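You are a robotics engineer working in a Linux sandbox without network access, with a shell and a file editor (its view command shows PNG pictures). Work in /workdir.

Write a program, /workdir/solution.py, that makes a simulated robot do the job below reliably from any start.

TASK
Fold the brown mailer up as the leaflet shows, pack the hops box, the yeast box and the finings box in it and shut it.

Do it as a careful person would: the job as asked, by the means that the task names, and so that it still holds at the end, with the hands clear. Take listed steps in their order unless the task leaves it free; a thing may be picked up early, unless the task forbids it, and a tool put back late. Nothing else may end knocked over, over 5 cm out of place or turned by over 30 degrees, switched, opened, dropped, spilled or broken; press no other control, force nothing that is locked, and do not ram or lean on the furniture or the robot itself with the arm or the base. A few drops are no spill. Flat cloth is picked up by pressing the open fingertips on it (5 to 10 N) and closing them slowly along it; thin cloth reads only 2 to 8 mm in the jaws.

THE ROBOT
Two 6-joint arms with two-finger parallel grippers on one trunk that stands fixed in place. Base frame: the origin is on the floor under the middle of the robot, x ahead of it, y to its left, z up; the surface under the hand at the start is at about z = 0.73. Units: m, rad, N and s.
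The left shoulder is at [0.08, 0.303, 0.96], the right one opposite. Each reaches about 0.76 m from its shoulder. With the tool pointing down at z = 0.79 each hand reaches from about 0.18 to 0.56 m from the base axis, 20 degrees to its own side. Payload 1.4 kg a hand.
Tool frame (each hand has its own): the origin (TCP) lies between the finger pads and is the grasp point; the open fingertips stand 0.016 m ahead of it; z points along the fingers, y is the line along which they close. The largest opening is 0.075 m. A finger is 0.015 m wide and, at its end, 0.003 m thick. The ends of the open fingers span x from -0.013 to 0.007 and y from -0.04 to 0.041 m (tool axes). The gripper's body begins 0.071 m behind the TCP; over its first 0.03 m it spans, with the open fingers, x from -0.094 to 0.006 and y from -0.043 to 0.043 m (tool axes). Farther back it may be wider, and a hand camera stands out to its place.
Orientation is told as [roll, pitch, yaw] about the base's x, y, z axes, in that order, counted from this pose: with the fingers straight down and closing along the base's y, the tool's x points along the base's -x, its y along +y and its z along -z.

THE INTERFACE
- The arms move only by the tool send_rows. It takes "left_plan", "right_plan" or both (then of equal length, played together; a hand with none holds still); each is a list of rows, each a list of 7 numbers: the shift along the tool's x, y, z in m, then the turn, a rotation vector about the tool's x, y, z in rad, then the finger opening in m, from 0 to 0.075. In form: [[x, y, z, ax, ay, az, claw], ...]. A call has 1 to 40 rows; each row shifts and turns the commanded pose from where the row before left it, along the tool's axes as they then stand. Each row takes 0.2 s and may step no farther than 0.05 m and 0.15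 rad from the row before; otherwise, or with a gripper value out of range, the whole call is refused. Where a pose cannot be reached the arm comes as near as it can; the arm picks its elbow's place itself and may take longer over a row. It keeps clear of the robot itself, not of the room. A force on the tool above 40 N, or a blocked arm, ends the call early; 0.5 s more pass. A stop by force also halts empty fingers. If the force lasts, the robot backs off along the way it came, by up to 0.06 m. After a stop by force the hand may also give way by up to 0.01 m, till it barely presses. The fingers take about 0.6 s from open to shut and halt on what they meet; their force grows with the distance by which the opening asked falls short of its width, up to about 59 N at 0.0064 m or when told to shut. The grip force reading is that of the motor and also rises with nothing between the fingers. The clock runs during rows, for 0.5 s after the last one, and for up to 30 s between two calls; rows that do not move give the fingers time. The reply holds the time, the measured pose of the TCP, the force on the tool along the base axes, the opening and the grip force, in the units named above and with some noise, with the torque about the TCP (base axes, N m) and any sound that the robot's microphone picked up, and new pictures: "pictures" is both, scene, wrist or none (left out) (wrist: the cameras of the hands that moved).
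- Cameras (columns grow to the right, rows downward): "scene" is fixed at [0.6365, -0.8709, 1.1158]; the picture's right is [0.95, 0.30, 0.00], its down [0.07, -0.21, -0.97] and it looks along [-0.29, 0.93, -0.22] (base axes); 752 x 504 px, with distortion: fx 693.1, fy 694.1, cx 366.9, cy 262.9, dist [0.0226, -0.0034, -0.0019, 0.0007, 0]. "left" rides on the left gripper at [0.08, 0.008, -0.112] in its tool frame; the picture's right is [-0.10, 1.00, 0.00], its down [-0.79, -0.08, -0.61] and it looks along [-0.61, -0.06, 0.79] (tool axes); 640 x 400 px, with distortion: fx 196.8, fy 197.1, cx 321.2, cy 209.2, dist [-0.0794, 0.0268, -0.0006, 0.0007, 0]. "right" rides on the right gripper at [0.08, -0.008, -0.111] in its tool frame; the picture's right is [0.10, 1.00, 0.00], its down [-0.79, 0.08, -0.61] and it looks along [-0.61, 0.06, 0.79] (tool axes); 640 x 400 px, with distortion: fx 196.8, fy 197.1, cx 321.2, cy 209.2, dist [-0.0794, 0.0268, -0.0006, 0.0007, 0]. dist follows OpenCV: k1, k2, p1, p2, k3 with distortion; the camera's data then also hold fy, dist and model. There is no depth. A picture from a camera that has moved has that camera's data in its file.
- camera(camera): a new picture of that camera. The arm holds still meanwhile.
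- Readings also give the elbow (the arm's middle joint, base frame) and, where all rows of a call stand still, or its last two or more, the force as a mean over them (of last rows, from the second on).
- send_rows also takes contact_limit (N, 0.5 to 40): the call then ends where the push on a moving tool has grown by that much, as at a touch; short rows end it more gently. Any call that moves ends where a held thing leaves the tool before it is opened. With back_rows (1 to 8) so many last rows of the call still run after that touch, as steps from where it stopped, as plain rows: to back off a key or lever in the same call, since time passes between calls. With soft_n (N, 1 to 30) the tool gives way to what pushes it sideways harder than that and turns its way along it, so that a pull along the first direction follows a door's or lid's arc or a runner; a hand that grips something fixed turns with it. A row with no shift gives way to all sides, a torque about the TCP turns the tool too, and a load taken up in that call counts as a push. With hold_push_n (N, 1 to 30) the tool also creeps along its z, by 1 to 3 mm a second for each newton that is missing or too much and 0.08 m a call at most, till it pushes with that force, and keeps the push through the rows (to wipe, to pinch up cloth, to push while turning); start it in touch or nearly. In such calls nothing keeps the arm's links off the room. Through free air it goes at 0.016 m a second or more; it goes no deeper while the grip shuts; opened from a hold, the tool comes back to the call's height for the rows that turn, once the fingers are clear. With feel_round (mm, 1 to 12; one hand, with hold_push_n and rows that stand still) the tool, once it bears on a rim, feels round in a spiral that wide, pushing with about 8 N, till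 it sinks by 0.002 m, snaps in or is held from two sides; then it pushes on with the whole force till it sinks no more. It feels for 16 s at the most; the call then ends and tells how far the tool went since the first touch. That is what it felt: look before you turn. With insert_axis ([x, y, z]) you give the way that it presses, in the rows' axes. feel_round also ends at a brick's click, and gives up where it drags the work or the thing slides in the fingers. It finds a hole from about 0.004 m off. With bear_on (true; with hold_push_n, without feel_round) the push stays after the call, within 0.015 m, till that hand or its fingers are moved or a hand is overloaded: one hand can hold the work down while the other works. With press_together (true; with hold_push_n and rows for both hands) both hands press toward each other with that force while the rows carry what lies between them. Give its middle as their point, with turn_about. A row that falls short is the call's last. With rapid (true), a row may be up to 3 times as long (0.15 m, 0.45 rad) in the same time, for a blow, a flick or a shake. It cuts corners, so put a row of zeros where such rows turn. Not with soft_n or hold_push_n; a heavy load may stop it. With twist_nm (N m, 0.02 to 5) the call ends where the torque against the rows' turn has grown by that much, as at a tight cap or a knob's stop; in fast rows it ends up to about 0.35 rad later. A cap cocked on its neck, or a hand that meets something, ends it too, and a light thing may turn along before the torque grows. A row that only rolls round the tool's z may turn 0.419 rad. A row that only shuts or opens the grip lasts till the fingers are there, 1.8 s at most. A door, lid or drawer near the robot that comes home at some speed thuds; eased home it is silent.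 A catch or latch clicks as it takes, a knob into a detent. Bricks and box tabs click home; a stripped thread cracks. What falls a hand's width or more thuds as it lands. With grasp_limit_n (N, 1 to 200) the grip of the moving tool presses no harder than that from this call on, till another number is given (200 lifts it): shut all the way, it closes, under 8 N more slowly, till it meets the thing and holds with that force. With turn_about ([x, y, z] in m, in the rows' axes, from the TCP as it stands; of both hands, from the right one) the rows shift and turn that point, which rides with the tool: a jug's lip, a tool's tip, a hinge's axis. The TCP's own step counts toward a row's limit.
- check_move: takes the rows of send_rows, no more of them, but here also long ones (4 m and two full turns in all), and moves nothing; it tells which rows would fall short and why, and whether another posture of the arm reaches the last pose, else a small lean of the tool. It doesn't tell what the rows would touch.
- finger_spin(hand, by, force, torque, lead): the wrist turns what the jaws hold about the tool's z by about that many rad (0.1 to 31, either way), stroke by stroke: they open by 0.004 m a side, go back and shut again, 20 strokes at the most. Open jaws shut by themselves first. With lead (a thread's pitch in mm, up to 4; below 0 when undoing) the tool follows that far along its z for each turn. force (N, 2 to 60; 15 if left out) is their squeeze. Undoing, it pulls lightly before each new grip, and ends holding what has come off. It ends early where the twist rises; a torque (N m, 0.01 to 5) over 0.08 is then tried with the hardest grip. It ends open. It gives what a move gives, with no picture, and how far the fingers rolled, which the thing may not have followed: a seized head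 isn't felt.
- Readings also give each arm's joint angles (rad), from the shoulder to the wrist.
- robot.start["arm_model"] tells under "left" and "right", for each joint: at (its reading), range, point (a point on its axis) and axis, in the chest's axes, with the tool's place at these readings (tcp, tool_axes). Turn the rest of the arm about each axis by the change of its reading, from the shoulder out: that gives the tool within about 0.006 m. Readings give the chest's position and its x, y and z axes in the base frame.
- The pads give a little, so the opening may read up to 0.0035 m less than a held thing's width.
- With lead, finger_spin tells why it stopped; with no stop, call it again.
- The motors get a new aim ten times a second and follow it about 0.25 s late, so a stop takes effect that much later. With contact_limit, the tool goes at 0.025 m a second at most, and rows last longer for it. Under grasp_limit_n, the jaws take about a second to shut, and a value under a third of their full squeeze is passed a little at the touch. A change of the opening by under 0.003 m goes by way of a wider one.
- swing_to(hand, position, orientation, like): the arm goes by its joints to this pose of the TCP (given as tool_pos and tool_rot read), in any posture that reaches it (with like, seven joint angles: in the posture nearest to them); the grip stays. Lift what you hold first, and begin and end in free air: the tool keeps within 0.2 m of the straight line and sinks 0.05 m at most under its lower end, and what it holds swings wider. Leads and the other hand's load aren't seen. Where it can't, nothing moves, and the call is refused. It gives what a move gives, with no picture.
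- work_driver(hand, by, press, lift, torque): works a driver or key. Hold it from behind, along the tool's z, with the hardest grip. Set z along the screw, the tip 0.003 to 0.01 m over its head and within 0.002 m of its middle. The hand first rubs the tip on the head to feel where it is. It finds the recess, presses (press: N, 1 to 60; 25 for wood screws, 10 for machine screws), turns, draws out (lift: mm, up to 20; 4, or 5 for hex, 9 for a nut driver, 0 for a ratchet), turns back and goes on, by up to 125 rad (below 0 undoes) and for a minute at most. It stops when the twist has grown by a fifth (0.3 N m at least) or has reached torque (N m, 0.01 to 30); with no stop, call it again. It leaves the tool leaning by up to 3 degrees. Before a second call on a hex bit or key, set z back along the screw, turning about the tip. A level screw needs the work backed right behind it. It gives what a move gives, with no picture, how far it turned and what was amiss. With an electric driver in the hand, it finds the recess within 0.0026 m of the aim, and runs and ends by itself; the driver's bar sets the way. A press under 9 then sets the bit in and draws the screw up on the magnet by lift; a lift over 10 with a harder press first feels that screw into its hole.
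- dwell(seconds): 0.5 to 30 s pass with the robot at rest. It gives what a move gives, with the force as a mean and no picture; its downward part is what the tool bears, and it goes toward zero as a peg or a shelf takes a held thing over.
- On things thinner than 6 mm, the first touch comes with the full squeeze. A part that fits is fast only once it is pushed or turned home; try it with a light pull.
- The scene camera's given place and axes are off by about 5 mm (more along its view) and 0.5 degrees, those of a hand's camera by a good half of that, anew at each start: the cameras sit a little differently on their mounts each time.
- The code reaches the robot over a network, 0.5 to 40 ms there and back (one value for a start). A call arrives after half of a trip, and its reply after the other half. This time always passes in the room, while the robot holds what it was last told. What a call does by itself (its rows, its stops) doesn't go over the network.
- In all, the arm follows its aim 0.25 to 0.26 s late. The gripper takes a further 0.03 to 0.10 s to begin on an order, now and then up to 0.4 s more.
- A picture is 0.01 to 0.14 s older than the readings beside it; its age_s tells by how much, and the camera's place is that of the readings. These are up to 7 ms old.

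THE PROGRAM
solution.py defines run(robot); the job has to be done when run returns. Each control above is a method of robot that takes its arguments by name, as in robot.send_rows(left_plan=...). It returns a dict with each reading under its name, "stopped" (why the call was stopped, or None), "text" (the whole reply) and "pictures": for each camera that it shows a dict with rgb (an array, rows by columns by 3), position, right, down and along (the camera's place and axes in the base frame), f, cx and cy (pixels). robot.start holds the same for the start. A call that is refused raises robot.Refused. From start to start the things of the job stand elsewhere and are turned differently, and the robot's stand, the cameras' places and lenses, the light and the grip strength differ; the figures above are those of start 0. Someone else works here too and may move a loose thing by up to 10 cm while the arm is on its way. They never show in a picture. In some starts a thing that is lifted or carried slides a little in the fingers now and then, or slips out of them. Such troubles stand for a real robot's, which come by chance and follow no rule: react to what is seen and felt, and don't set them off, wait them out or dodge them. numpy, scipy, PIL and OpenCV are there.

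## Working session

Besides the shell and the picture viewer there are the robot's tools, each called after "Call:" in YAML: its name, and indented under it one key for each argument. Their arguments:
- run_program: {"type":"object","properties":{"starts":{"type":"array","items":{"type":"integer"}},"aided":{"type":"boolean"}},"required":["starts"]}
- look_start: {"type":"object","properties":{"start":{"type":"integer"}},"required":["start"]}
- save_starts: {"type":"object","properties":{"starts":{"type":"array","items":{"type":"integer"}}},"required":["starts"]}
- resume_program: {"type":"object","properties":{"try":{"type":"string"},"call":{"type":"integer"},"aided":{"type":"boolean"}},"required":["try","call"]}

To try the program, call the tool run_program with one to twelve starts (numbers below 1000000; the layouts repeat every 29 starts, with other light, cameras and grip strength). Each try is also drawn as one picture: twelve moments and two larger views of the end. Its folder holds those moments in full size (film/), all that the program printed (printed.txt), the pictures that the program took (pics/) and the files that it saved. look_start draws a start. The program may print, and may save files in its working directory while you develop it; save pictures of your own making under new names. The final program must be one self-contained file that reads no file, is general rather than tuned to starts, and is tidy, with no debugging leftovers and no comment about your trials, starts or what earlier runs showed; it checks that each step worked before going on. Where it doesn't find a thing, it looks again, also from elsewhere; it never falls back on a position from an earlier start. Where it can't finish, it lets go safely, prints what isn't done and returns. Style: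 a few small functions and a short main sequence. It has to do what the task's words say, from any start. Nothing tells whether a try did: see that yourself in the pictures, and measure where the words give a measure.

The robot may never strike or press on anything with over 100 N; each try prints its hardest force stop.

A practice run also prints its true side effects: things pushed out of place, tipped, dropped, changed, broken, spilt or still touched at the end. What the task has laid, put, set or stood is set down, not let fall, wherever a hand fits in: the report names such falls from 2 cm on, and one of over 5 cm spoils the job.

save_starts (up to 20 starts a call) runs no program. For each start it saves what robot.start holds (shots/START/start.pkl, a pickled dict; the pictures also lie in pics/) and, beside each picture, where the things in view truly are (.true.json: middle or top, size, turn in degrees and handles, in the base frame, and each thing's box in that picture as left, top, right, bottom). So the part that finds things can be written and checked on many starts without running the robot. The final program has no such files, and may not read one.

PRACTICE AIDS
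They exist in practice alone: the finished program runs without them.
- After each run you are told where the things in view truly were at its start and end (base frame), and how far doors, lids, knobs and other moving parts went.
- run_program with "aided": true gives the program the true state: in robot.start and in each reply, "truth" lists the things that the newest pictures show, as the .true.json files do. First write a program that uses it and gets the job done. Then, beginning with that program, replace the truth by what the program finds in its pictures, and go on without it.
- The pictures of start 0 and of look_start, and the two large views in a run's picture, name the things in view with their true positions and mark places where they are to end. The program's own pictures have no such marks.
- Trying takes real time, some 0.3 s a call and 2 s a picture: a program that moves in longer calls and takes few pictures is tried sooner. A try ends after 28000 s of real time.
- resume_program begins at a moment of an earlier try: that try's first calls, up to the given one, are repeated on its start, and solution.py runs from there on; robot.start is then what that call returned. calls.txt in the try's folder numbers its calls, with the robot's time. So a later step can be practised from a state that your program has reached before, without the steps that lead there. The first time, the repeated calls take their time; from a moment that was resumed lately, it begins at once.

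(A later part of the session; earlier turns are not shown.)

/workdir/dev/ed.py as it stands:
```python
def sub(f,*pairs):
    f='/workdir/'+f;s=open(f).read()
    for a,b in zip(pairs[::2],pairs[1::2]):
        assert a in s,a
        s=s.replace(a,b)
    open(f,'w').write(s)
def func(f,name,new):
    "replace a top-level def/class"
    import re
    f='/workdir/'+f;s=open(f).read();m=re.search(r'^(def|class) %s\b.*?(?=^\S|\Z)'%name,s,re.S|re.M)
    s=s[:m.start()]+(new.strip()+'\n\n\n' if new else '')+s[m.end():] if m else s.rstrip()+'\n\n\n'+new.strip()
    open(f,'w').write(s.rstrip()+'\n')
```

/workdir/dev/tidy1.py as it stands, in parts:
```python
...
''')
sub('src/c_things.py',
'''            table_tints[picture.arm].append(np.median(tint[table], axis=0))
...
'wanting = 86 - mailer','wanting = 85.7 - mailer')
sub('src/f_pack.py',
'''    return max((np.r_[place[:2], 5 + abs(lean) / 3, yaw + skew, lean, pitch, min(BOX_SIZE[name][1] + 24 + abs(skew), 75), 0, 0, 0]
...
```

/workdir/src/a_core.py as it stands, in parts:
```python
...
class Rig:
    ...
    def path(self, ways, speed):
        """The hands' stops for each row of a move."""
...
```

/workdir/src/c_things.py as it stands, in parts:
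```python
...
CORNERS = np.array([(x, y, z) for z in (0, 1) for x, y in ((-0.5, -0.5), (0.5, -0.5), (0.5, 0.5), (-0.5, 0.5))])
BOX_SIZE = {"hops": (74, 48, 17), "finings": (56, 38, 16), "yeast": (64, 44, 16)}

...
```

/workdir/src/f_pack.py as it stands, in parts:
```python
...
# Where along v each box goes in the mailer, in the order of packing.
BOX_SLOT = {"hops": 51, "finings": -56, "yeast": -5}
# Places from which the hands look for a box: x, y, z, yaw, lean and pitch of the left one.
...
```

Call:
run_program:
  starts: [203,204,205,206,225,230]

```text
start 203: the program ran to its end; ended at 1028 s after 330 calls; force stops 0; side effects: none; picture: runs/090_start203/film.png
truly, at the start (base frame, m): brown mailer middle [0.25, 0.151, 0.731], turned -47.0 degrees; hops box middle [0.127, 0.484, 0.738], turned -101.0 degrees; brown mailer inside top [0.253, 0.154, 0.733], turned -47.0 degrees; yeast box middle [0.581, 0.18, 0.738], turned -151.0 degrees; finings box middle [0.608, 0.26, 0.738], turned 143.0 degrees; brown mailer right front ear middle [0.265, -0.003, 0.731], turned to -0.0 degrees (shut 90.0, open 0.0); brown mailer right outer wall middle [0.341, 0.054, 0.731], turned to 0.0 degrees (shut 90.0, open 0.0); brown mailer front wall middle [0.181, 0.086, 0.731], turned to 0.0 degrees (shut 90.0, open 0.0); brown mailer right wall top middle [0.367, 0.027, 0.731], turned to 0.0 degrees (shut 90.0, open 0.0); brown mailer right inner wall middle [0.393, -0.001, 0.731], turned to 0.0 degrees (shut 90.0, open 0.0); brown mailer left lid wing middle [0.312, 0.364, 0.731], turned to 0.0 degrees (shut 90.0, open 0.0); brown mailer left back ear middle [0.235, 0.305, 0.731], turned to 0.0 degrees (shut 90.0, open 0.0); brown mailer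 right back ear middle [0.403, 0.127, 0.731], turned to 0.0 degrees (shut 90.0, open 0.0); brown mailer back wall middle [0.32, 0.217, 0.731], turned to -0.0 degrees (shut 90.0, open 0.0); brown mailer lid middle [0.389, 0.282, 0.731], turned to -0.0 degrees (shut 90.0, open 0.0); brown mailer left outer wall middle [0.159, 0.248, 0.731], turned to 0.0 degrees (shut 90.0, open 0.0)
truly, at the end (base frame, m): brown mailer middle [0.387, 0.021, 0.731], turned -85.0 degrees; brown mailer left wall top middle [0.379, 0.115, 0.801], turned to 89.9 degrees (shut 90.0, open 0.0); brown mailer right wall top middle [0.395, -0.074, 0.801], turned to 79.8 degrees (shut 90.0, open 0.0); brown mailer left lid wing middle [0.379, 0.108, 0.775], turned to 89.1 degrees (shut 90.0, open 0.0); brown mailer right lid wing middle [0.394, -0.067, 0.775], turned to 89.1 degrees (shut 90.0, open 0.0); brown mailer left outer wall middle [0.379, 0.119, 0.766], turned to 89.6 degrees (shut 90.0, open 0.0); brown mailer right outer wall middle [0.395, -0.078, 0.766], turned to 89.7 degrees (shut 90.0, open 0.0); brown mailer lid middle [0.387, 0.021, 0.801], turned to 88.5 degrees (shut 90.0, open 0.0); brown mailer tuck flap middle [0.328, 0.016, 0.77], turned to 91.0 degrees (shut 90.0, open 0.0); brown mailer front wall middle [0.324, 0.015, 0.766], turned to 88.0 degrees (shut 90.0, open 0.0); brown mailer back wall middle [0.447, 0.026, 0.766], turned to 91.1 degrees (shut 90.0, open 0.0); leaflet middle [0.55, 0.531, 0.863], turned -47.0 degrees; folded green t-shirt middle [0.692, -0.087, 0.759], turned -50.0 degrees; folded green t-shirt middle [0.686, -0.089, 0.739], turned -52.0 degrees
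truly, parts that move: brown mailer right front ear turns from 90 (shut) to 0 (open) degrees: -0 at the start, -37.1 to 160.7 on the way, 89.6 at the end; brown mailer right outer wall turns from 90 (shut) to 0 (open) degrees: 0 at the start, -0.2 to 90.4 on the way, 89.7 at the end; brown mailer front wall turns from 90 (shut) to 0 (open) degrees: 0 at the start, 0 to 150.6 on the way, 88 at the end; brown mailer right wall top turns from 90 (shut) to 0 (open) degrees: 0 at the start, -0.8 to 98.9 on the way, 79.8 at the end; brown mailer right inner wall turns from 90 (shut) to 0 (open) degrees: 0 at the start, -0.7 to 111.3 on the way, 99.6 at the end; brown mailer left lid wing turns from 90 (shut) to 0 (open) degrees: 0 at the start, -16.2 to 93.5 on the way, 89.1 at the end; brown mailer left back ear turns from 90 (shut) to 0 (open) degrees: 0 at the start, -5.4 to 155.8 on the way, 89.6 at the end; brown mailer right back ear turns from 90 (shut) to 0 (open) degrees: 0 at the start, -5.4 to 154 on the way, 89.6 at the end
The mailer is folded, packed and shut.

start 204: the program ran to its end; ended at 707 s after 215 calls; force stops 0; side effects: none; picture: runs/090_start204/film.png
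truly, at the start (base frame, m): brown mailer middle [0.332, 0.103, 0.731], turned -78.0 degrees; hops box middle [0.454, 0.35, 0.738], turned -173.0 degrees; brown mailer inside top [0.336, 0.104, 0.733], turned -78.0 degrees; yeast box middle [0.476, -0.269, 0.738], turned -1.0 degrees; finings box middle [0.588, -0.086, 0.738], turned -41.0 degrees; brown mailer right wall top middle [0.368, -0.064, 0.731], turned to 0.0 degrees (shut 90.0, open 0.0); brown mailer right inner wall middle [0.376, -0.1, 0.731], turned to 0.0 degrees (shut 90.0, open 0.0); brown mailer right outer wall middle [0.36, -0.027, 0.731], turned to 0.0 degrees (shut 90.0, open 0.0); brown mailer right front ear middle [0.266, -0.036, 0.731], turned to -0.0 degrees (shut 90.0, open 0.0); brown mailer right back ear middle [0.451, 0.004, 0.731], turned to 0.0 degrees (shut 90.0, open 0.0); brown mailer left outer wall middle [0.304, 0.233, 0.731], turned to 0.0 degrees (shut 90.0, open 0.0); brown mailer left wall top middle [0.296, 0.27, 0.731], turned to 0.0 degrees (shut 90.0, open 0.0); brown mailer left back ear middle [0.399, 0.243, 0.731], turned to 0.0 degrees (shut 90.0, open 0.0); brown mailer left inner wall middle [0.288, 0.307, 0.731], turned to 0.0 degrees (shut 90.0, open 0.0); brown mailer front wall middle [0.239, 0.083, 0.731], turned to 0.0 degrees (shut 90.0, open 0.0); brown mailer left front ear middle [0.214, 0.203, 0.731], turned to -0.0 degrees (shut 90.0, open 0.0)
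truly, at the end (base frame, m): brown mailer middle [0.394, 0.0, 0.731], turned -86.0 degrees; brown mailer left wall top middle [0.387, 0.095, 0.801], turned to 79.9 degrees (shut 90.0, open 0.0); brown mailer right wall top middle [0.401, -0.095, 0.801], turned to 80.0 degrees (shut 90.0, open 0.0); brown mailer right front ear middle [0.365, -0.098, 0.766], turned to 89.5 degrees (shut 90.0, open 0.0); brown mailer left outer wall middle [0.387, 0.098, 0.766], turned to 89.7 degrees (shut 90.0, open 0.0); brown mailer left inner wall middle [0.387, 0.091, 0.768], turned to 99.5 degrees (shut 90.0, open 0.0); brown mailer right outer wall middle [0.401, -0.099, 0.766], turned to 89.7 degrees (shut 90.0, open 0.0); brown mailer right inner wall middle [0.4, -0.092, 0.768], turned to 99.3 degrees (shut 90.0, open 0.0); brown mailer lid middle [0.394, 0.0, 0.798], turned to 91.1 degrees (shut 90.0, open 0.0); brown mailer front wall middle [0.33, -0.005, 0.766], turned to 86.6 degrees (shut 90.0, open 0.0); brown mailer tuck flap middle [0.335, -0.005, 0.765], turned to 88.5 degrees (shut 90.0, open 0.0); brown mailer back wall middle [0.454, 0.004, 0.766], turned to 91.1 degrees (shut 90.0, open 0.0); folded green t-shirt middle [0.408, -0.495, 0.759], turned -89.0 degrees; folded green t-shirt middle [0.403, -0.493, 0.739], turned -91.0 degrees
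truly, parts that move: brown mailer right wall top turns from 90 (shut) to 0 (open) degrees: 0 at the start, -0.4 to 98.4 on the way, 80 at the end; brown mailer right inner wall turns from 90 (shut) to 0 (open) degrees: 0 at the start, 0 to 111.6 on the way, 99.3 at the end; brown mailer right outer wall turns from 90 (shut) to 0 (open) degrees: 0 at the start, -0.4 to 90.4 on the way, 89.7 at the end; brown mailer right front ear turns from 90 (shut) to 0 (open) degrees: -0 at the start, -27.4 to 159.8 on the way, 89.5 at the end; brown mailer right back ear turns from 90 (shut) to 0 (open) degrees: 0 at the start, -2.7 to 150.9 on the way, 89.5 at the end; brown mailer left outer wall turns from 90 (shut) to 0 (open) degrees: 0 at the start, 0 to 90.4 on the way, 89.7 at the end; brown mailer left wall top turns from 90 (shut) to 0 (open) degrees: 0 at the start, 0 to 98.5 on the way, 79.9 at the end; brown mailer left back ear turns from 90 (shut) to 0 (open) degrees: 0 at the start, -2.7 to 157.2 on the way, 89.6 at the end
The mailer is folded, packed and shut.

start 205: the program ran to its end; ended at 672 s after 204 calls; force stops 0; side effects: none; picture: runs/090_start205/film.png
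truly, at the start (base frame, m): brown mailer middle [0.292, -0.099, 0.731], turned -89.0 degrees; hops box middle [0.547, 0.131, 0.738], turned -159.0 degrees; brown mailer inside top [0.296, -0.099, 0.733], turned -89.0 degrees; yeast box middle [0.4, -0.4, 0.738], turned 80.0 degrees; finings box middle [0.492, -0.338, 0.738], turned 8.0 degrees; brown mailer left outer wall middle [0.29, 0.034, 0.731], turned to 0.0 degrees (shut 90.0, open 0.0); brown mailer left wall top middle [0.289, 0.072, 0.731], turned to 0.0 degrees (shut 90.0, open 0.0); brown mailer left front ear middle [0.195, 0.023, 0.731], turned to -0.0 degrees (shut 90.0, open 0.0); brown mailer right inner wall middle [0.295, -0.307, 0.731], turned to 0.0 degrees (shut 90.0, open 0.0); brown mailer left inner wall middle [0.289, 0.11, 0.731], turned to 0.0 degrees (shut 90.0, open 0.0); brown mailer left back ear middle [0.385, 0.025, 0.731], turned to 0.0 degrees (shut 90.0, open 0.0); brown mailer right wall top middle [0.294, -0.269, 0.731], turned to 0.0 degrees (shut 90.0, open 0.0); brown mailer front wall middle [0.196, -0.1, 0.731], turned to 0.0 degrees (shut 90.0, open 0.0); brown mailer right outer wall middle [0.294, -0.232, 0.731], turned to 0.0 degrees (shut 90.0, open 0.0); brown mailer back wall middle [0.388, -0.097, 0.731], turned to -0.0 degrees (shut 90.0, open 0.0); brown mailer right back ear middle [0.388, -0.22, 0.731], turned to 0.0 degrees (shut 90.0, open 0.0)
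truly, at the end (base frame, m): brown mailer left wall top middle [0.39, 0.085, 0.801], turned to 80.2 degrees (shut 90.0, open 0.0); brown mailer right wall top middle [0.407, -0.105, 0.801], turned to 80.1 degrees (shut 90.0, open 0.0); brown mailer left outer wall middle [0.389, 0.088, 0.766], turned to 89.7 degrees (shut 90.0, open 0.0); brown mailer left inner wall middle [0.39, 0.081, 0.768], turned to 99.1 degrees (shut 90.0, open 0.0); brown mailer right outer wall middle [0.408, -0.108, 0.766], turned to 89.7 degrees (shut 90.0, open 0.0); brown mailer right inner wall middle [0.407, -0.101, 0.768], turned to 99.3 degrees (shut 90.0, open 0.0); brown mailer lid middle [0.399, -0.01, 0.798], turned to 91.1 degrees (shut 90.0, open 0.0); brown mailer front wall middle [0.337, -0.016, 0.766], turned to 89.2 degrees (shut 90.0, open 0.0); brown mailer back wall middle [0.459, -0.004, 0.766], turned to 91.1 degrees (shut 90.0, open 0.0)
truly, parts that move: brown mailer left outer wall turns from 90 (shut) to 0 (open) degrees: 0 at the start, 0 to 90.4 on the way, 89.7 at the end; brown mailer left wall top turns from 90 (shut) to 0 (open) degrees: 0 at the start, 0 to 98.9 on the way, 80.2 at the end; brown mailer left front ear turns from 90 (shut) to 0 (open) degrees: -0 at the start, -48.8 to 160.6 on the way, 89.6 at the end; brown mailer right inner wall turns from 90 (shut) to 0 (open) degrees: 0 at the start, 0 to 110.8 on the way, 99.3 at the end; brown mailer left inner wall turns from 90 (shut) to 0 (open) degrees: 0 at the start, -0.1 to 111.3 on the way, 99.1 at the end; brown mailer left back ear turns from 90 (shut) to 0 (open) degrees: 0 at the start, -3.4 to 158.8 on the way, 89.6 at the end; brown mailer right wall top turns from 90 (shut) to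 0 (open) degrees: 0 at the start, -0.4 to 99 on the way, 80.1 at the end; brown mailer front wall turns from 90 (shut) to 0 (open) degrees: 0 at the start, 0 to 153.6 on the way, 89.2 at the end
The mailer is folded, packed and shut.

start 206: the program ran to its end; ended at 688 s after 207 calls; force stops 0; side effects: none; picture: runs/090_start206/film.png
truly, at the start (base frame, m): brown mailer middle [0.289, -0.109, 0.731], turned -91.0 degrees; hops box middle [0.313, 0.208, 0.738], turned 43.0 degrees; brown mailer inside top [0.293, -0.109, 0.733], turned -91.0 degrees; yeast box middle [0.392, -0.338, 0.738], turned 120.0 degrees; finings box middle [0.542, -0.362, 0.738], turned -2.0 degrees; brown mailer left outer wall middle [0.292, 0.024, 0.731], turned to 0.0 degrees (shut 90.0, open 0.0); brown mailer left wall top middle [0.293, 0.062, 0.731], turned to 0.0 degrees (shut 90.0, open 0.0); brown mailer left front ear middle [0.198, 0.016, 0.731], turned to -0.0 degrees (shut 90.0, open 0.0); brown mailer left inner wall middle [0.294, 0.099, 0.731], turned to 0.0 degrees (shut 90.0, open 0.0); brown mailer left back ear middle [0.387, 0.011, 0.731], turned to 0.0 degrees (shut 90.0, open 0.0); brown mailer right wall top middle [0.285, -0.28, 0.731], turned to 0.0 degrees (shut 90.0, open 0.0); brown mailer right inner wall middle [0.284, -0.317, 0.731], turned to 0.0 degrees (shut 90.0, open 0.0); brown mailer front wall middle [0.193, -0.107, 0.731], turned to 0.0 degrees (shut 90.0, open 0.0); brown mailer right outer wall middle [0.286, -0.242, 0.731], turned to 0.0 degrees (shut 90.0, open 0.0); brown mailer back wall middle [0.385, -0.111, 0.731], turned to -0.0 degrees (shut 90.0, open 0.0); brown mailer right front ear middle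 [0.192, -0.229, 0.731], turned to -0.0 degrees (shut 90.0, open 0.0)
truly, at the end (base frame, m): brown mailer left wall top middle [0.379, 0.093, 0.801], turned to 80.3 degrees (shut 90.0, open 0.0); brown mailer right wall top middle [0.407, -0.095, 0.801], turned to 80.2 degrees (shut 90.0, open 0.0); brown mailer left front ear middle [0.344, 0.088, 0.766], turned to 89.5 degrees (shut 90.0, open 0.0); brown mailer left outer wall middle [0.378, 0.096, 0.766], turned to 89.7 degrees (shut 90.0, open 0.0); brown mailer left inner wall middle [0.38, 0.089, 0.768], turned to 99.1 degrees (shut 90.0, open 0.0); brown mailer right outer wall middle [0.407, -0.099, 0.766], turned to 89.7 degrees (shut 90.0, open 0.0); brown mailer right inner wall middle [0.406, -0.092, 0.768], turned to 99.1 degrees (shut 90.0, open 0.0); brown mailer lid middle [0.393, -0.001, 0.799], turned to 90.5 degrees (shut 90.0, open 0.0); brown mailer front wall middle [0.331, -0.01, 0.766], turned to 87.6 degrees (shut 90.0, open 0.0); brown mailer tuck flap middle [0.334, -0.01, 0.766], turned to 89.1 degrees (shut 90.0, open 0.0); brown mailer back wall middle [0.453, 0.008, 0.766], turned to 91.1 degrees (shut 90.0, open 0.0); leaflet middle [0.713, -0.055, 0.863], turned -90.0 degrees; folded green t-shirt middle [0.358, -0.595, 0.759], turned -89.0 degrees; folded green t-shirt middle [0.353, -0.593, 0.739], turned -91.0 degrees
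truly, parts that move: brown mailer left outer wall turns from 90 (shut) to 0 (open) degrees: 0 at the start, 0 to 90.3 on the way, 89.7 at the end; brown mailer left wall top turns from 90 (shut) to 0 (open) degrees: 0 at the start, 0 to 99.2 on the way, 80.3 at the end; brown mailer left front ear turns from 90 (shut) to 0 (open) degrees: -0 at the start, -38.6 to 159.9 on the way, 89.5 at the end; brown mailer left inner wall turns from 90 (shut) to 0 (open) degrees: 0 at the start, 0 to 111.4 on the way, 99.1 at the end; brown mailer left back ear turns from 90 (shut) to 0 (open) degrees: 0 at the start, -2.9 to 154.6 on the way, 89.6 at the end; brown mailer right wall top turns from 90 (shut) to 0 (open) degrees: 0 at the start, -0.8 to 99.3 on the way, 80.2 at the end; brown mailer right inner wall turns from 90 (shut) to 0 (open) degrees: 0 at the start, 0 to 111.4 on the way, 99.1 at the end; brown mailer front wall turns from 90 (shut) to 0 (open) degrees: 0 at the start, 0 to 150.9 on the way, 87.6 at the end
The mailer is folded, packed and shut.

start 225: the program ran to its end; ended at 745 s after 225 calls; force stops 0; side effects: none; picture: runs/090_start225/film.png
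truly, at the start (base frame, m): brown mailer middle [0.355, -0.037, 0.731], turned -65.0 degrees; hops box middle [0.389, 0.232, 0.738], turned -90.0 degrees; brown mailer inside top [0.358, -0.035, 0.733], turned -65.0 degrees; yeast box middle [0.677, -0.275, 0.738], turned 59.0 degrees; finings box middle [0.557, -0.277, 0.738], turned 79.0 degrees; brown mailer right front ear middle [0.321, -0.188, 0.731], turned to -0.0 degrees (shut 90.0, open 0.0); brown mailer left outer wall middle [0.298, 0.084, 0.731], turned to 0.0 degrees (shut 90.0, open 0.0); brown mailer left wall top middle [0.282, 0.118, 0.731], turned to 0.0 degrees (shut 90.0, open 0.0); brown mailer left back ear middle [0.388, 0.114, 0.731], turned to 0.0 degrees (shut 90.0, open 0.0); brown mailer left inner wall middle [0.266, 0.152, 0.731], turned to 0.0 degrees (shut 90.0, open 0.0); brown mailer right wall top middle [0.427, -0.191, 0.731], turned to 0.0 degrees (shut 90.0, open 0.0); brown mailer right outer wall middle [0.411, -0.157, 0.731], turned to 0.0 degrees (shut 90.0, open 0.0); brown mailer right inner wall middle [0.443, -0.225, 0.731], turned to 0.0 degrees (shut 90.0, open 0.0); brown mailer left front ear middle [0.217, 0.034, 0.731], turned to -0.0 degrees (shut 90.0, open 0.0); brown mailer back wall middle [0.442, 0.004, 0.731], turned to -0.0 degrees (shut 90.0, open 0.0); brown mailer front wall middle [0.268, -0.078, 0.731], turned to 0.0 degrees (shut 90.0, open 0.0)
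truly, at the end (base frame, m): brown mailer left wall top middle [0.385, 0.1, 0.801], turned to 80.3 degrees (shut 90.0, open 0.0); brown mailer right wall top middle [0.402, -0.09, 0.801], turned to 88.1 degrees (shut 90.0, open 0.0); brown mailer left outer wall middle [0.384, 0.103, 0.766], turned to 89.7 degrees (shut 90.0, open 0.0); brown mailer left inner wall middle [0.385, 0.096, 0.768], turned to 99.0 degrees (shut 90.0, open 0.0); brown mailer right outer wall middle [0.403, -0.093, 0.766], turned to 89.6 degrees (shut 90.0, open 0.0); brown mailer right inner wall middle [0.402, -0.086, 0.767], turned to 91.3 degrees (shut 90.0, open 0.0); brown mailer lid middle [0.394, 0.005, 0.798], turned to 91.1 degrees (shut 90.0, open 0.0); brown mailer front wall middle [0.331, -0.001, 0.766], turned to 88.6 degrees (shut 90.0, open 0.0); folded green t-shirt middle [0.407, -0.595, 0.759], turned -89.0 degrees; folded green t-shirt middle [0.403, -0.593, 0.739], turned -91.0 degrees
truly, parts that move: brown mailer right front ear turns from 90 (shut) to 0 (open) degrees: -0 at the start, -27.8 to 159.4 on the way, 89.5 at the end; brown mailer left outer wall turns from 90 (shut) to 0 (open) degrees: 0 at the start, 0 to 90.3 on the way, 89.7 at the end; brown mailer left wall top turns from 90 (shut) to 0 (open) degrees: 0 at the start, 0 to 99 on the way, 80.3 at the end; brown mailer left back ear turns from 90 (shut) to 0 (open) degrees: 0 at the start, -3.9 to 153.3 on the way, 89.6 at the end; brown mailer left inner wall turns from 90 (shut) to 0 (open) degrees: 0 at the start, 0 to 110.8 on the way, 99 at the end; brown mailer right wall top turns from 90 (shut) to 0 (open) degrees: 0 at the start, -0.7 to 99.1 on the way, 88.1 at the end; brown mailer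 right outer wall turns from 90 (shut) to 0 (open) degrees: 0 at the start, -1 to 90.4 on the way, 89.6 at the end; brown mailer right inner wall turns from 90 (shut) to 0 (open) degrees: 0 at the start, 0 to 111.4 on the way, 91.3 at the end
The mailer is folded, packed and shut.

start 230: the program ran to its end; ended at 701 s after 218 calls; force stops 0; side effects: none; picture: runs/090_start230/film.png
truly, at the start (base frame, m): brown mailer middle [0.282, -0.068, 0.731], turned -87.0 degrees; hops box middle [0.493, 0.188, 0.738], turned 73.0 degrees; brown mailer inside top [0.286, -0.068, 0.733], turned -87.0 degrees; yeast box middle [0.421, -0.29, 0.738], turned -52.0 degrees; finings box middle [0.535, -0.259, 0.738], turned -158.0 degrees; brown mailer left outer wall middle [0.274, 0.065, 0.731], turned to 0.0 degrees (shut 90.0, open 0.0); brown mailer left wall top middle [0.272, 0.102, 0.731], turned to 0.0 degrees (shut 90.0, open 0.0); brown mailer left back ear middle [0.369, 0.06, 0.731], turned to 0.0 degrees (shut 90.0, open 0.0); brown mailer left front ear middle [0.18, 0.049, 0.731], turned to -0.0 degrees (shut 90.0, open 0.0); brown mailer left inner wall middle [0.27, 0.14, 0.731], turned to 0.0 degrees (shut 90.0, open 0.0); brown mailer back wall middle [0.378, -0.063, 0.731], turned to -0.0 degrees (shut 90.0, open 0.0); brown mailer front wall middle [0.186, -0.073, 0.731], turned to 0.0 degrees (shut 90.0, open 0.0); brown mailer right wall top middle [0.291, -0.239, 0.731], turned to 0.0 degrees (shut 90.0, open 0.0); brown mailer right inner wall middle [0.293, -0.276, 0.731], turned to 0.0 degrees (shut 90.0, open 0.0); brown mailer right outer wall middle [0.289, -0.201, 0.731], turned to 0.0 degrees (shut 90.0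, open 0.0); brown mailer left lid wing middle [0.466, 0.055, 0.731], turned to 0.0 degrees (shut 90.0, open 0.0)
truly, at the end (base frame, m): brown mailer left wall top middle [0.396, 0.096, 0.801], turned to 79.8 degrees (shut 90.0, open 0.0); brown mailer right wall top middle [0.411, -0.094, 0.801], turned to 80.4 degrees (shut 90.0, open 0.0); brown mailer left front ear middle [0.36, 0.093, 0.766], turned to 89.5 degrees (shut 90.0, open 0.0); brown mailer left outer wall middle [0.395, 0.099, 0.766], turned to 89.7 degrees (shut 90.0, open 0.0); brown mailer left inner wall middle [0.396, 0.092, 0.768], turned to 99.6 degrees (shut 90.0, open 0.0); brown mailer right outer wall middle [0.411, -0.097, 0.766], turned to 89.7 degrees (shut 90.0, open 0.0); brown mailer right inner wall middle [0.411, -0.09, 0.768], turned to 99.0 degrees (shut 90.0, open 0.0); brown mailer lid middle [0.404, 0.001, 0.798], turned to 91.1 degrees (shut 90.0, open 0.0); brown mailer front wall middle [0.34, -0.004, 0.766], turned to 86.9 degrees (shut 90.0, open 0.0); brown mailer tuck flap middle [0.345, -0.004, 0.765], turned to 88.5 degrees (shut 90.0, open 0.0); brown mailer back wall middle [0.464, 0.006, 0.766], turned to 91.1 degrees (shut 90.0, open 0.0); leaflet middle [0.709, -0.042, 0.863], turned -91.0 degrees; folded green t-shirt middle [0.357, -0.595, 0.759], turned -89.0 degrees; folded green t-shirt middle [0.353, -0.593, 0.739], turned -91.0 degrees
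truly, parts that move: brown mailer left outer wall turns from 90 (shut) to 0 (open) degrees: 0 at the start, 0 to 90.4 on the way, 89.7 at the end; brown mailer left wall top turns from 90 (shut) to 0 (open) degrees: 0 at the start, 0 to 98.3 on the way, 79.8 at the end; brown mailer left back ear turns from 90 (shut) to 0 (open) degrees: 0 at the start, -5.6 to 157.6 on the way, 89.6 at the end; brown mailer left front ear turns from 90 (shut) to 0 (open) degrees: -0 at the start, -27.8 to 159.4 on the way, 89.5 at the end; brown mailer left inner wall turns from 90 (shut) to 0 (open) degrees: 0 at the start, 0 to 111.5 on the way, 99.6 at the end; brown mailer back wall turns from 90 (shut) to 0 (open) degrees: -0 at the start, -0 to 92.9 on the way, 91.1 at the end; brown mailer front wall turns from 90 (shut) to 0 (open) degrees: 0 at the start, 0 to 148.3 on the way, 86.9 at the end; brown mailer right wall top turns from 90 (shut) to 0 (open) degrees: 0 at the start, -0.5 to 98.7 on the way, 80.4 at the end
The mailer is folded, packed and shut.
```

View /workdir/runs/090_start203/film.png

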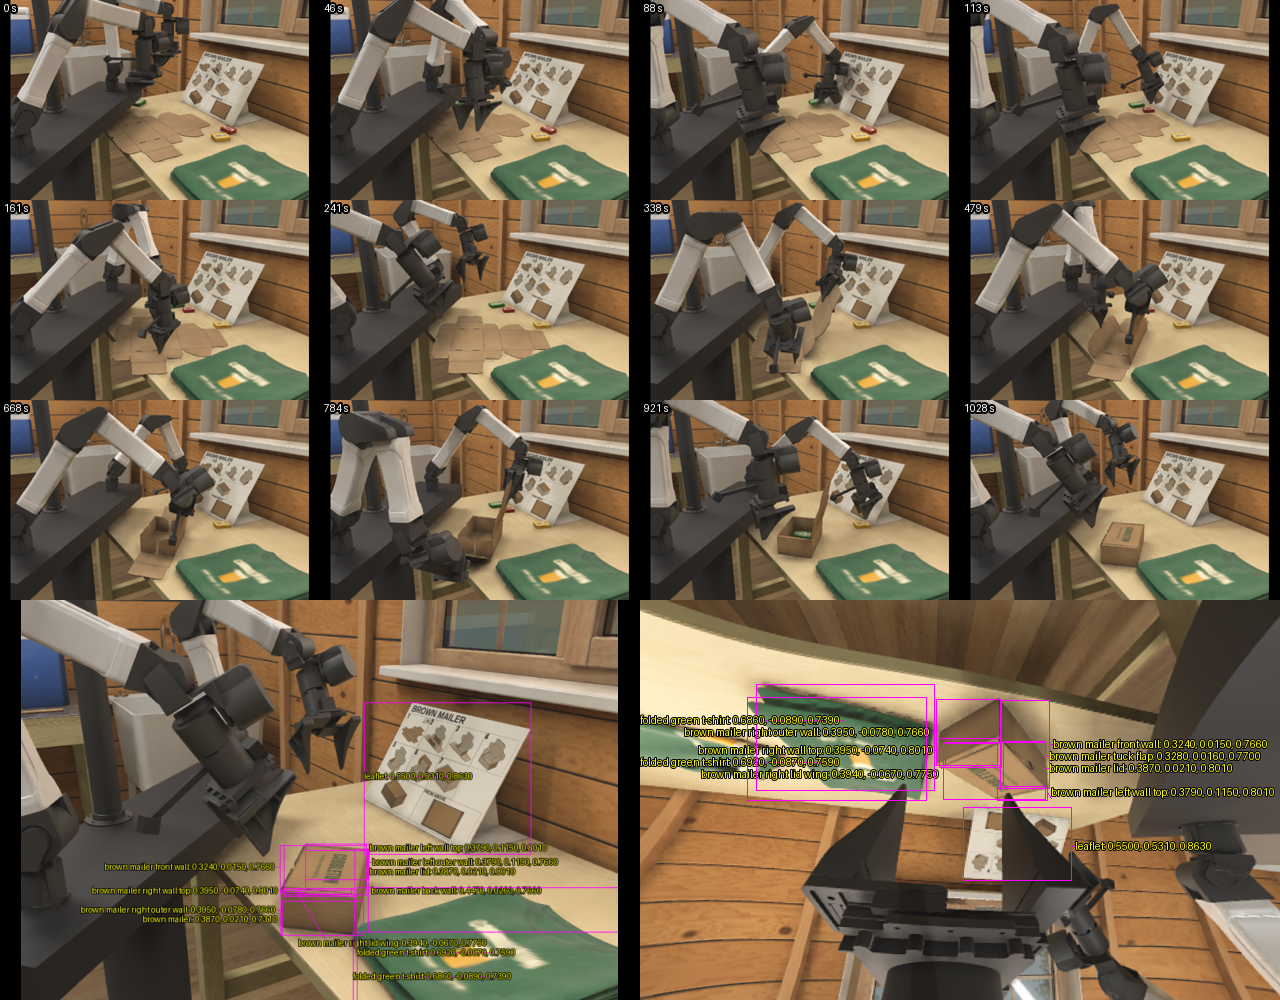

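```bash
cd /workdir && cp solution.py dev/final_v1.py && ls runs/090_start203 runs/090_start203/film && ls runs/090_start203/pics | grep png | tr '\n' ' ' | cut -c1-2500; head -c 600 runs/090_start203/calls.txt
```

```text
runs/090_start203:
calls.txt
film
film.png
pics
printed.txt
solution.py

runs/090_start203/film:
00_0s.png
01_46s.png
02_88s.png
03_113s.png
04_161s.png
05_241s.png
06_338s.png
07_479s.png
08_668s.png
09_784s.png
10_921s.png
11_1028s.png
000_left.png 000_right.png 000_scene.png 003_left.png 003_right.png 004_left.png 004_right.png 006_left.png 006_right.png 007_left.png 007_right.png 009_left.png 009_right.png 010_left.png 010_right.png 012_left.png 012_right.png 014_left.png 014_right.png 015_left.png 015_right.png 017_left.png 017_right.png 018_left.png 018_right.png 020_left.png 020_right.png 021_left.png 021_right.png 023_left.png 023_right.png 024_left.png 024_right.png 026_left.png 026_right.png 027_left.png 027_right.png 028_left.png 028_right.png 031_left.png 043_left.png 054_left.png 064_left.png 064_right.png 066_left.png 066_right.png 073_left.png 073_right.png 079_left.png 079_right.png 080_left.png 080_right.png 087_left.png 087_right.png 089_left.png 089_right.png 090_left.png 090_right.png 091_left.png 091_right.png 092_left.png 092_right.png 094_left.png 094_right.png 095_left.png 095_right.png 096_left.png 096_right.png 098_left.png 098_right.png 099_left.png 099_right.png 100_left.png 100_right.png 101_left.png 101_right.png 103_left.png 103_right.png 104_left.png 104_right.png 105_left.png 105_right.png 106_left.png 106_right.png 114_left.png 114_right.png 121_left.png 121_right.png 128_left.png 128_right.png 136_left.png 136_right.png 153_left.png 153_right.png 160_left.png 160_right.png 170_left.png 170_right.png 177_left.png 192_left.png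 192_right.png 196_left.png 210_left.png 210_right.png 223_left.png 223_right.png 237_left.png 237_right.png 242_left.png 248_left.png 250_left.png 252_left.png 265_left.png 265_right.png 272_left.png 283_left.png 283_right.png 288_right.png 294_right.png 296_right.png 298_right.png 308_left.png 308_right.png 309_left.png 318_left.png 318_right.png 319_left.png 319_right.png 321_left.png 329_left.png 329_right.png 332_left.png 332_right.png 335_left.png 335_right.png 336_left.png 336_right.png 338_left.png 346_left.png 346_right.png 347_left.png 347_right.png 349_left.png 351_left.png 360_left.png 360_right.png 361_left.png 361_right.png 384_left.png 384_right.png 
1 1.0 s swing_to
2 2.2 s swing_to
3 4.2 s send_rows
4 7.7 s send_rows
5 12.2 s send_rows
6 15.8 s send_rows
7 19.4 s send_rows
8 24.8 s send_rows
9 30.6 s send_rows
10 34.1 s send_rows
11 37.5 s send_rows
12 41.5 s send_rows
13 46.1 s send_rows
14 49.3 s send_rows
15 52.5 s send_rows
16 54.9 s send_rows
17 60.9 s send_rows
18 62.9 s send_rows
19 64.6 s send_rows
20 67.0 s send_rows
21 70.8 s send_rows
22 77.4 s send_rows
23 78.1 s send_rows
24 82.9 s send_rows
25 86.2 s send_rows
26 88.3 s send_rows
27 89.5 s send_rows
28 91.3 s send_rows
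29 94.7 s send_rows
30 99.5 s send_rows
31 100.3 s send
```

```bash
cd /workdir && cat > dev/ends.py <<'EOF'
import sys,glob,cv2,numpy as np,json,os
tiles=[]
for d in sorted(glob.glob('/workdir/runs/%s_start*'%sys.argv[1])):
    best=None
    for f in sorted(glob.glob(d+'/pics/*_[lr]*.json')):
        if 'true' in f: continue
        j=json.load(open(f));p=j['position']
        if abs(p[2]-0.998)<0.02 and abs(p[1])<0.2 and int(os.path.basename(f)[:3])>150: best=f
    a=cv2.imread(best.replace('.json','.png'))[0:220,190:450]
    e=cv2.imread(sorted(glob.glob(d+'/film/*.png'))[-1]);e=cv2.resize(e,(328,220),interpolation=cv2.INTER_AREA)
    t=np.hstack([a,e]);cv2.putText(t,d.split('start')[-1]+' '+os.path.basename(best)[:3],(2,14),0,.5,(0,255,255),1);tiles.append(t)
while len(tiles)%2: tiles.append(tiles[0]*0)
cv2.imwrite('/workdir/v/a.png',np.vstack([np.hstack(tiles[i:i+2]) for i in range(0,len(tiles),2)]))
EOF
python dev/ends.py 090 && echo ok
```

```text
ok
```

View /workdir/v/a.png

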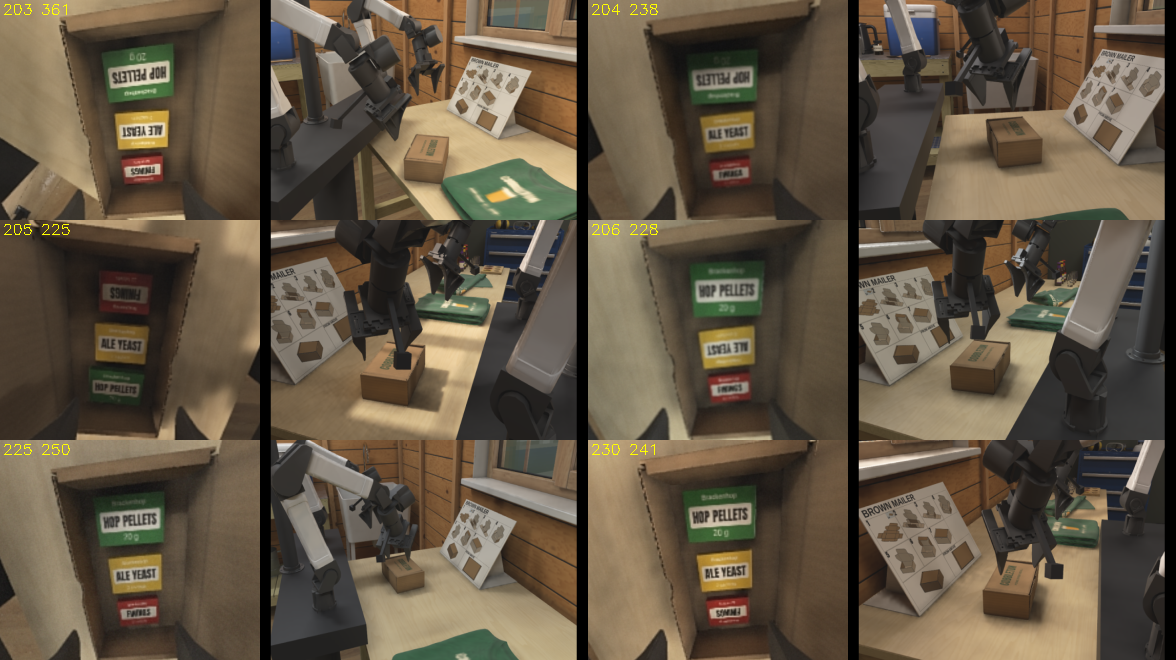

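```bash
cd /workdir/dev && python - <<'EOF'
from ed import sub
sub('src/f_pack.py','BOX_SLOT = {"hops": 51, "finings": -56, "yeast": -5}','BOX_SLOT = {"hops": 51, "yeast": -5, "finings": -57}')
sub('src/c_things.py','{"hops": (74, 48, 17), "finings": (56, 38, 16), "yeast": (64, 44, 16)}','{"hops": (74, 48, 17), "yeast": (64, 44, 16), "finings": (56, 38, 16)}')
EOF
cd .. && ./final
```

```text
1619 lines; long: 0
```

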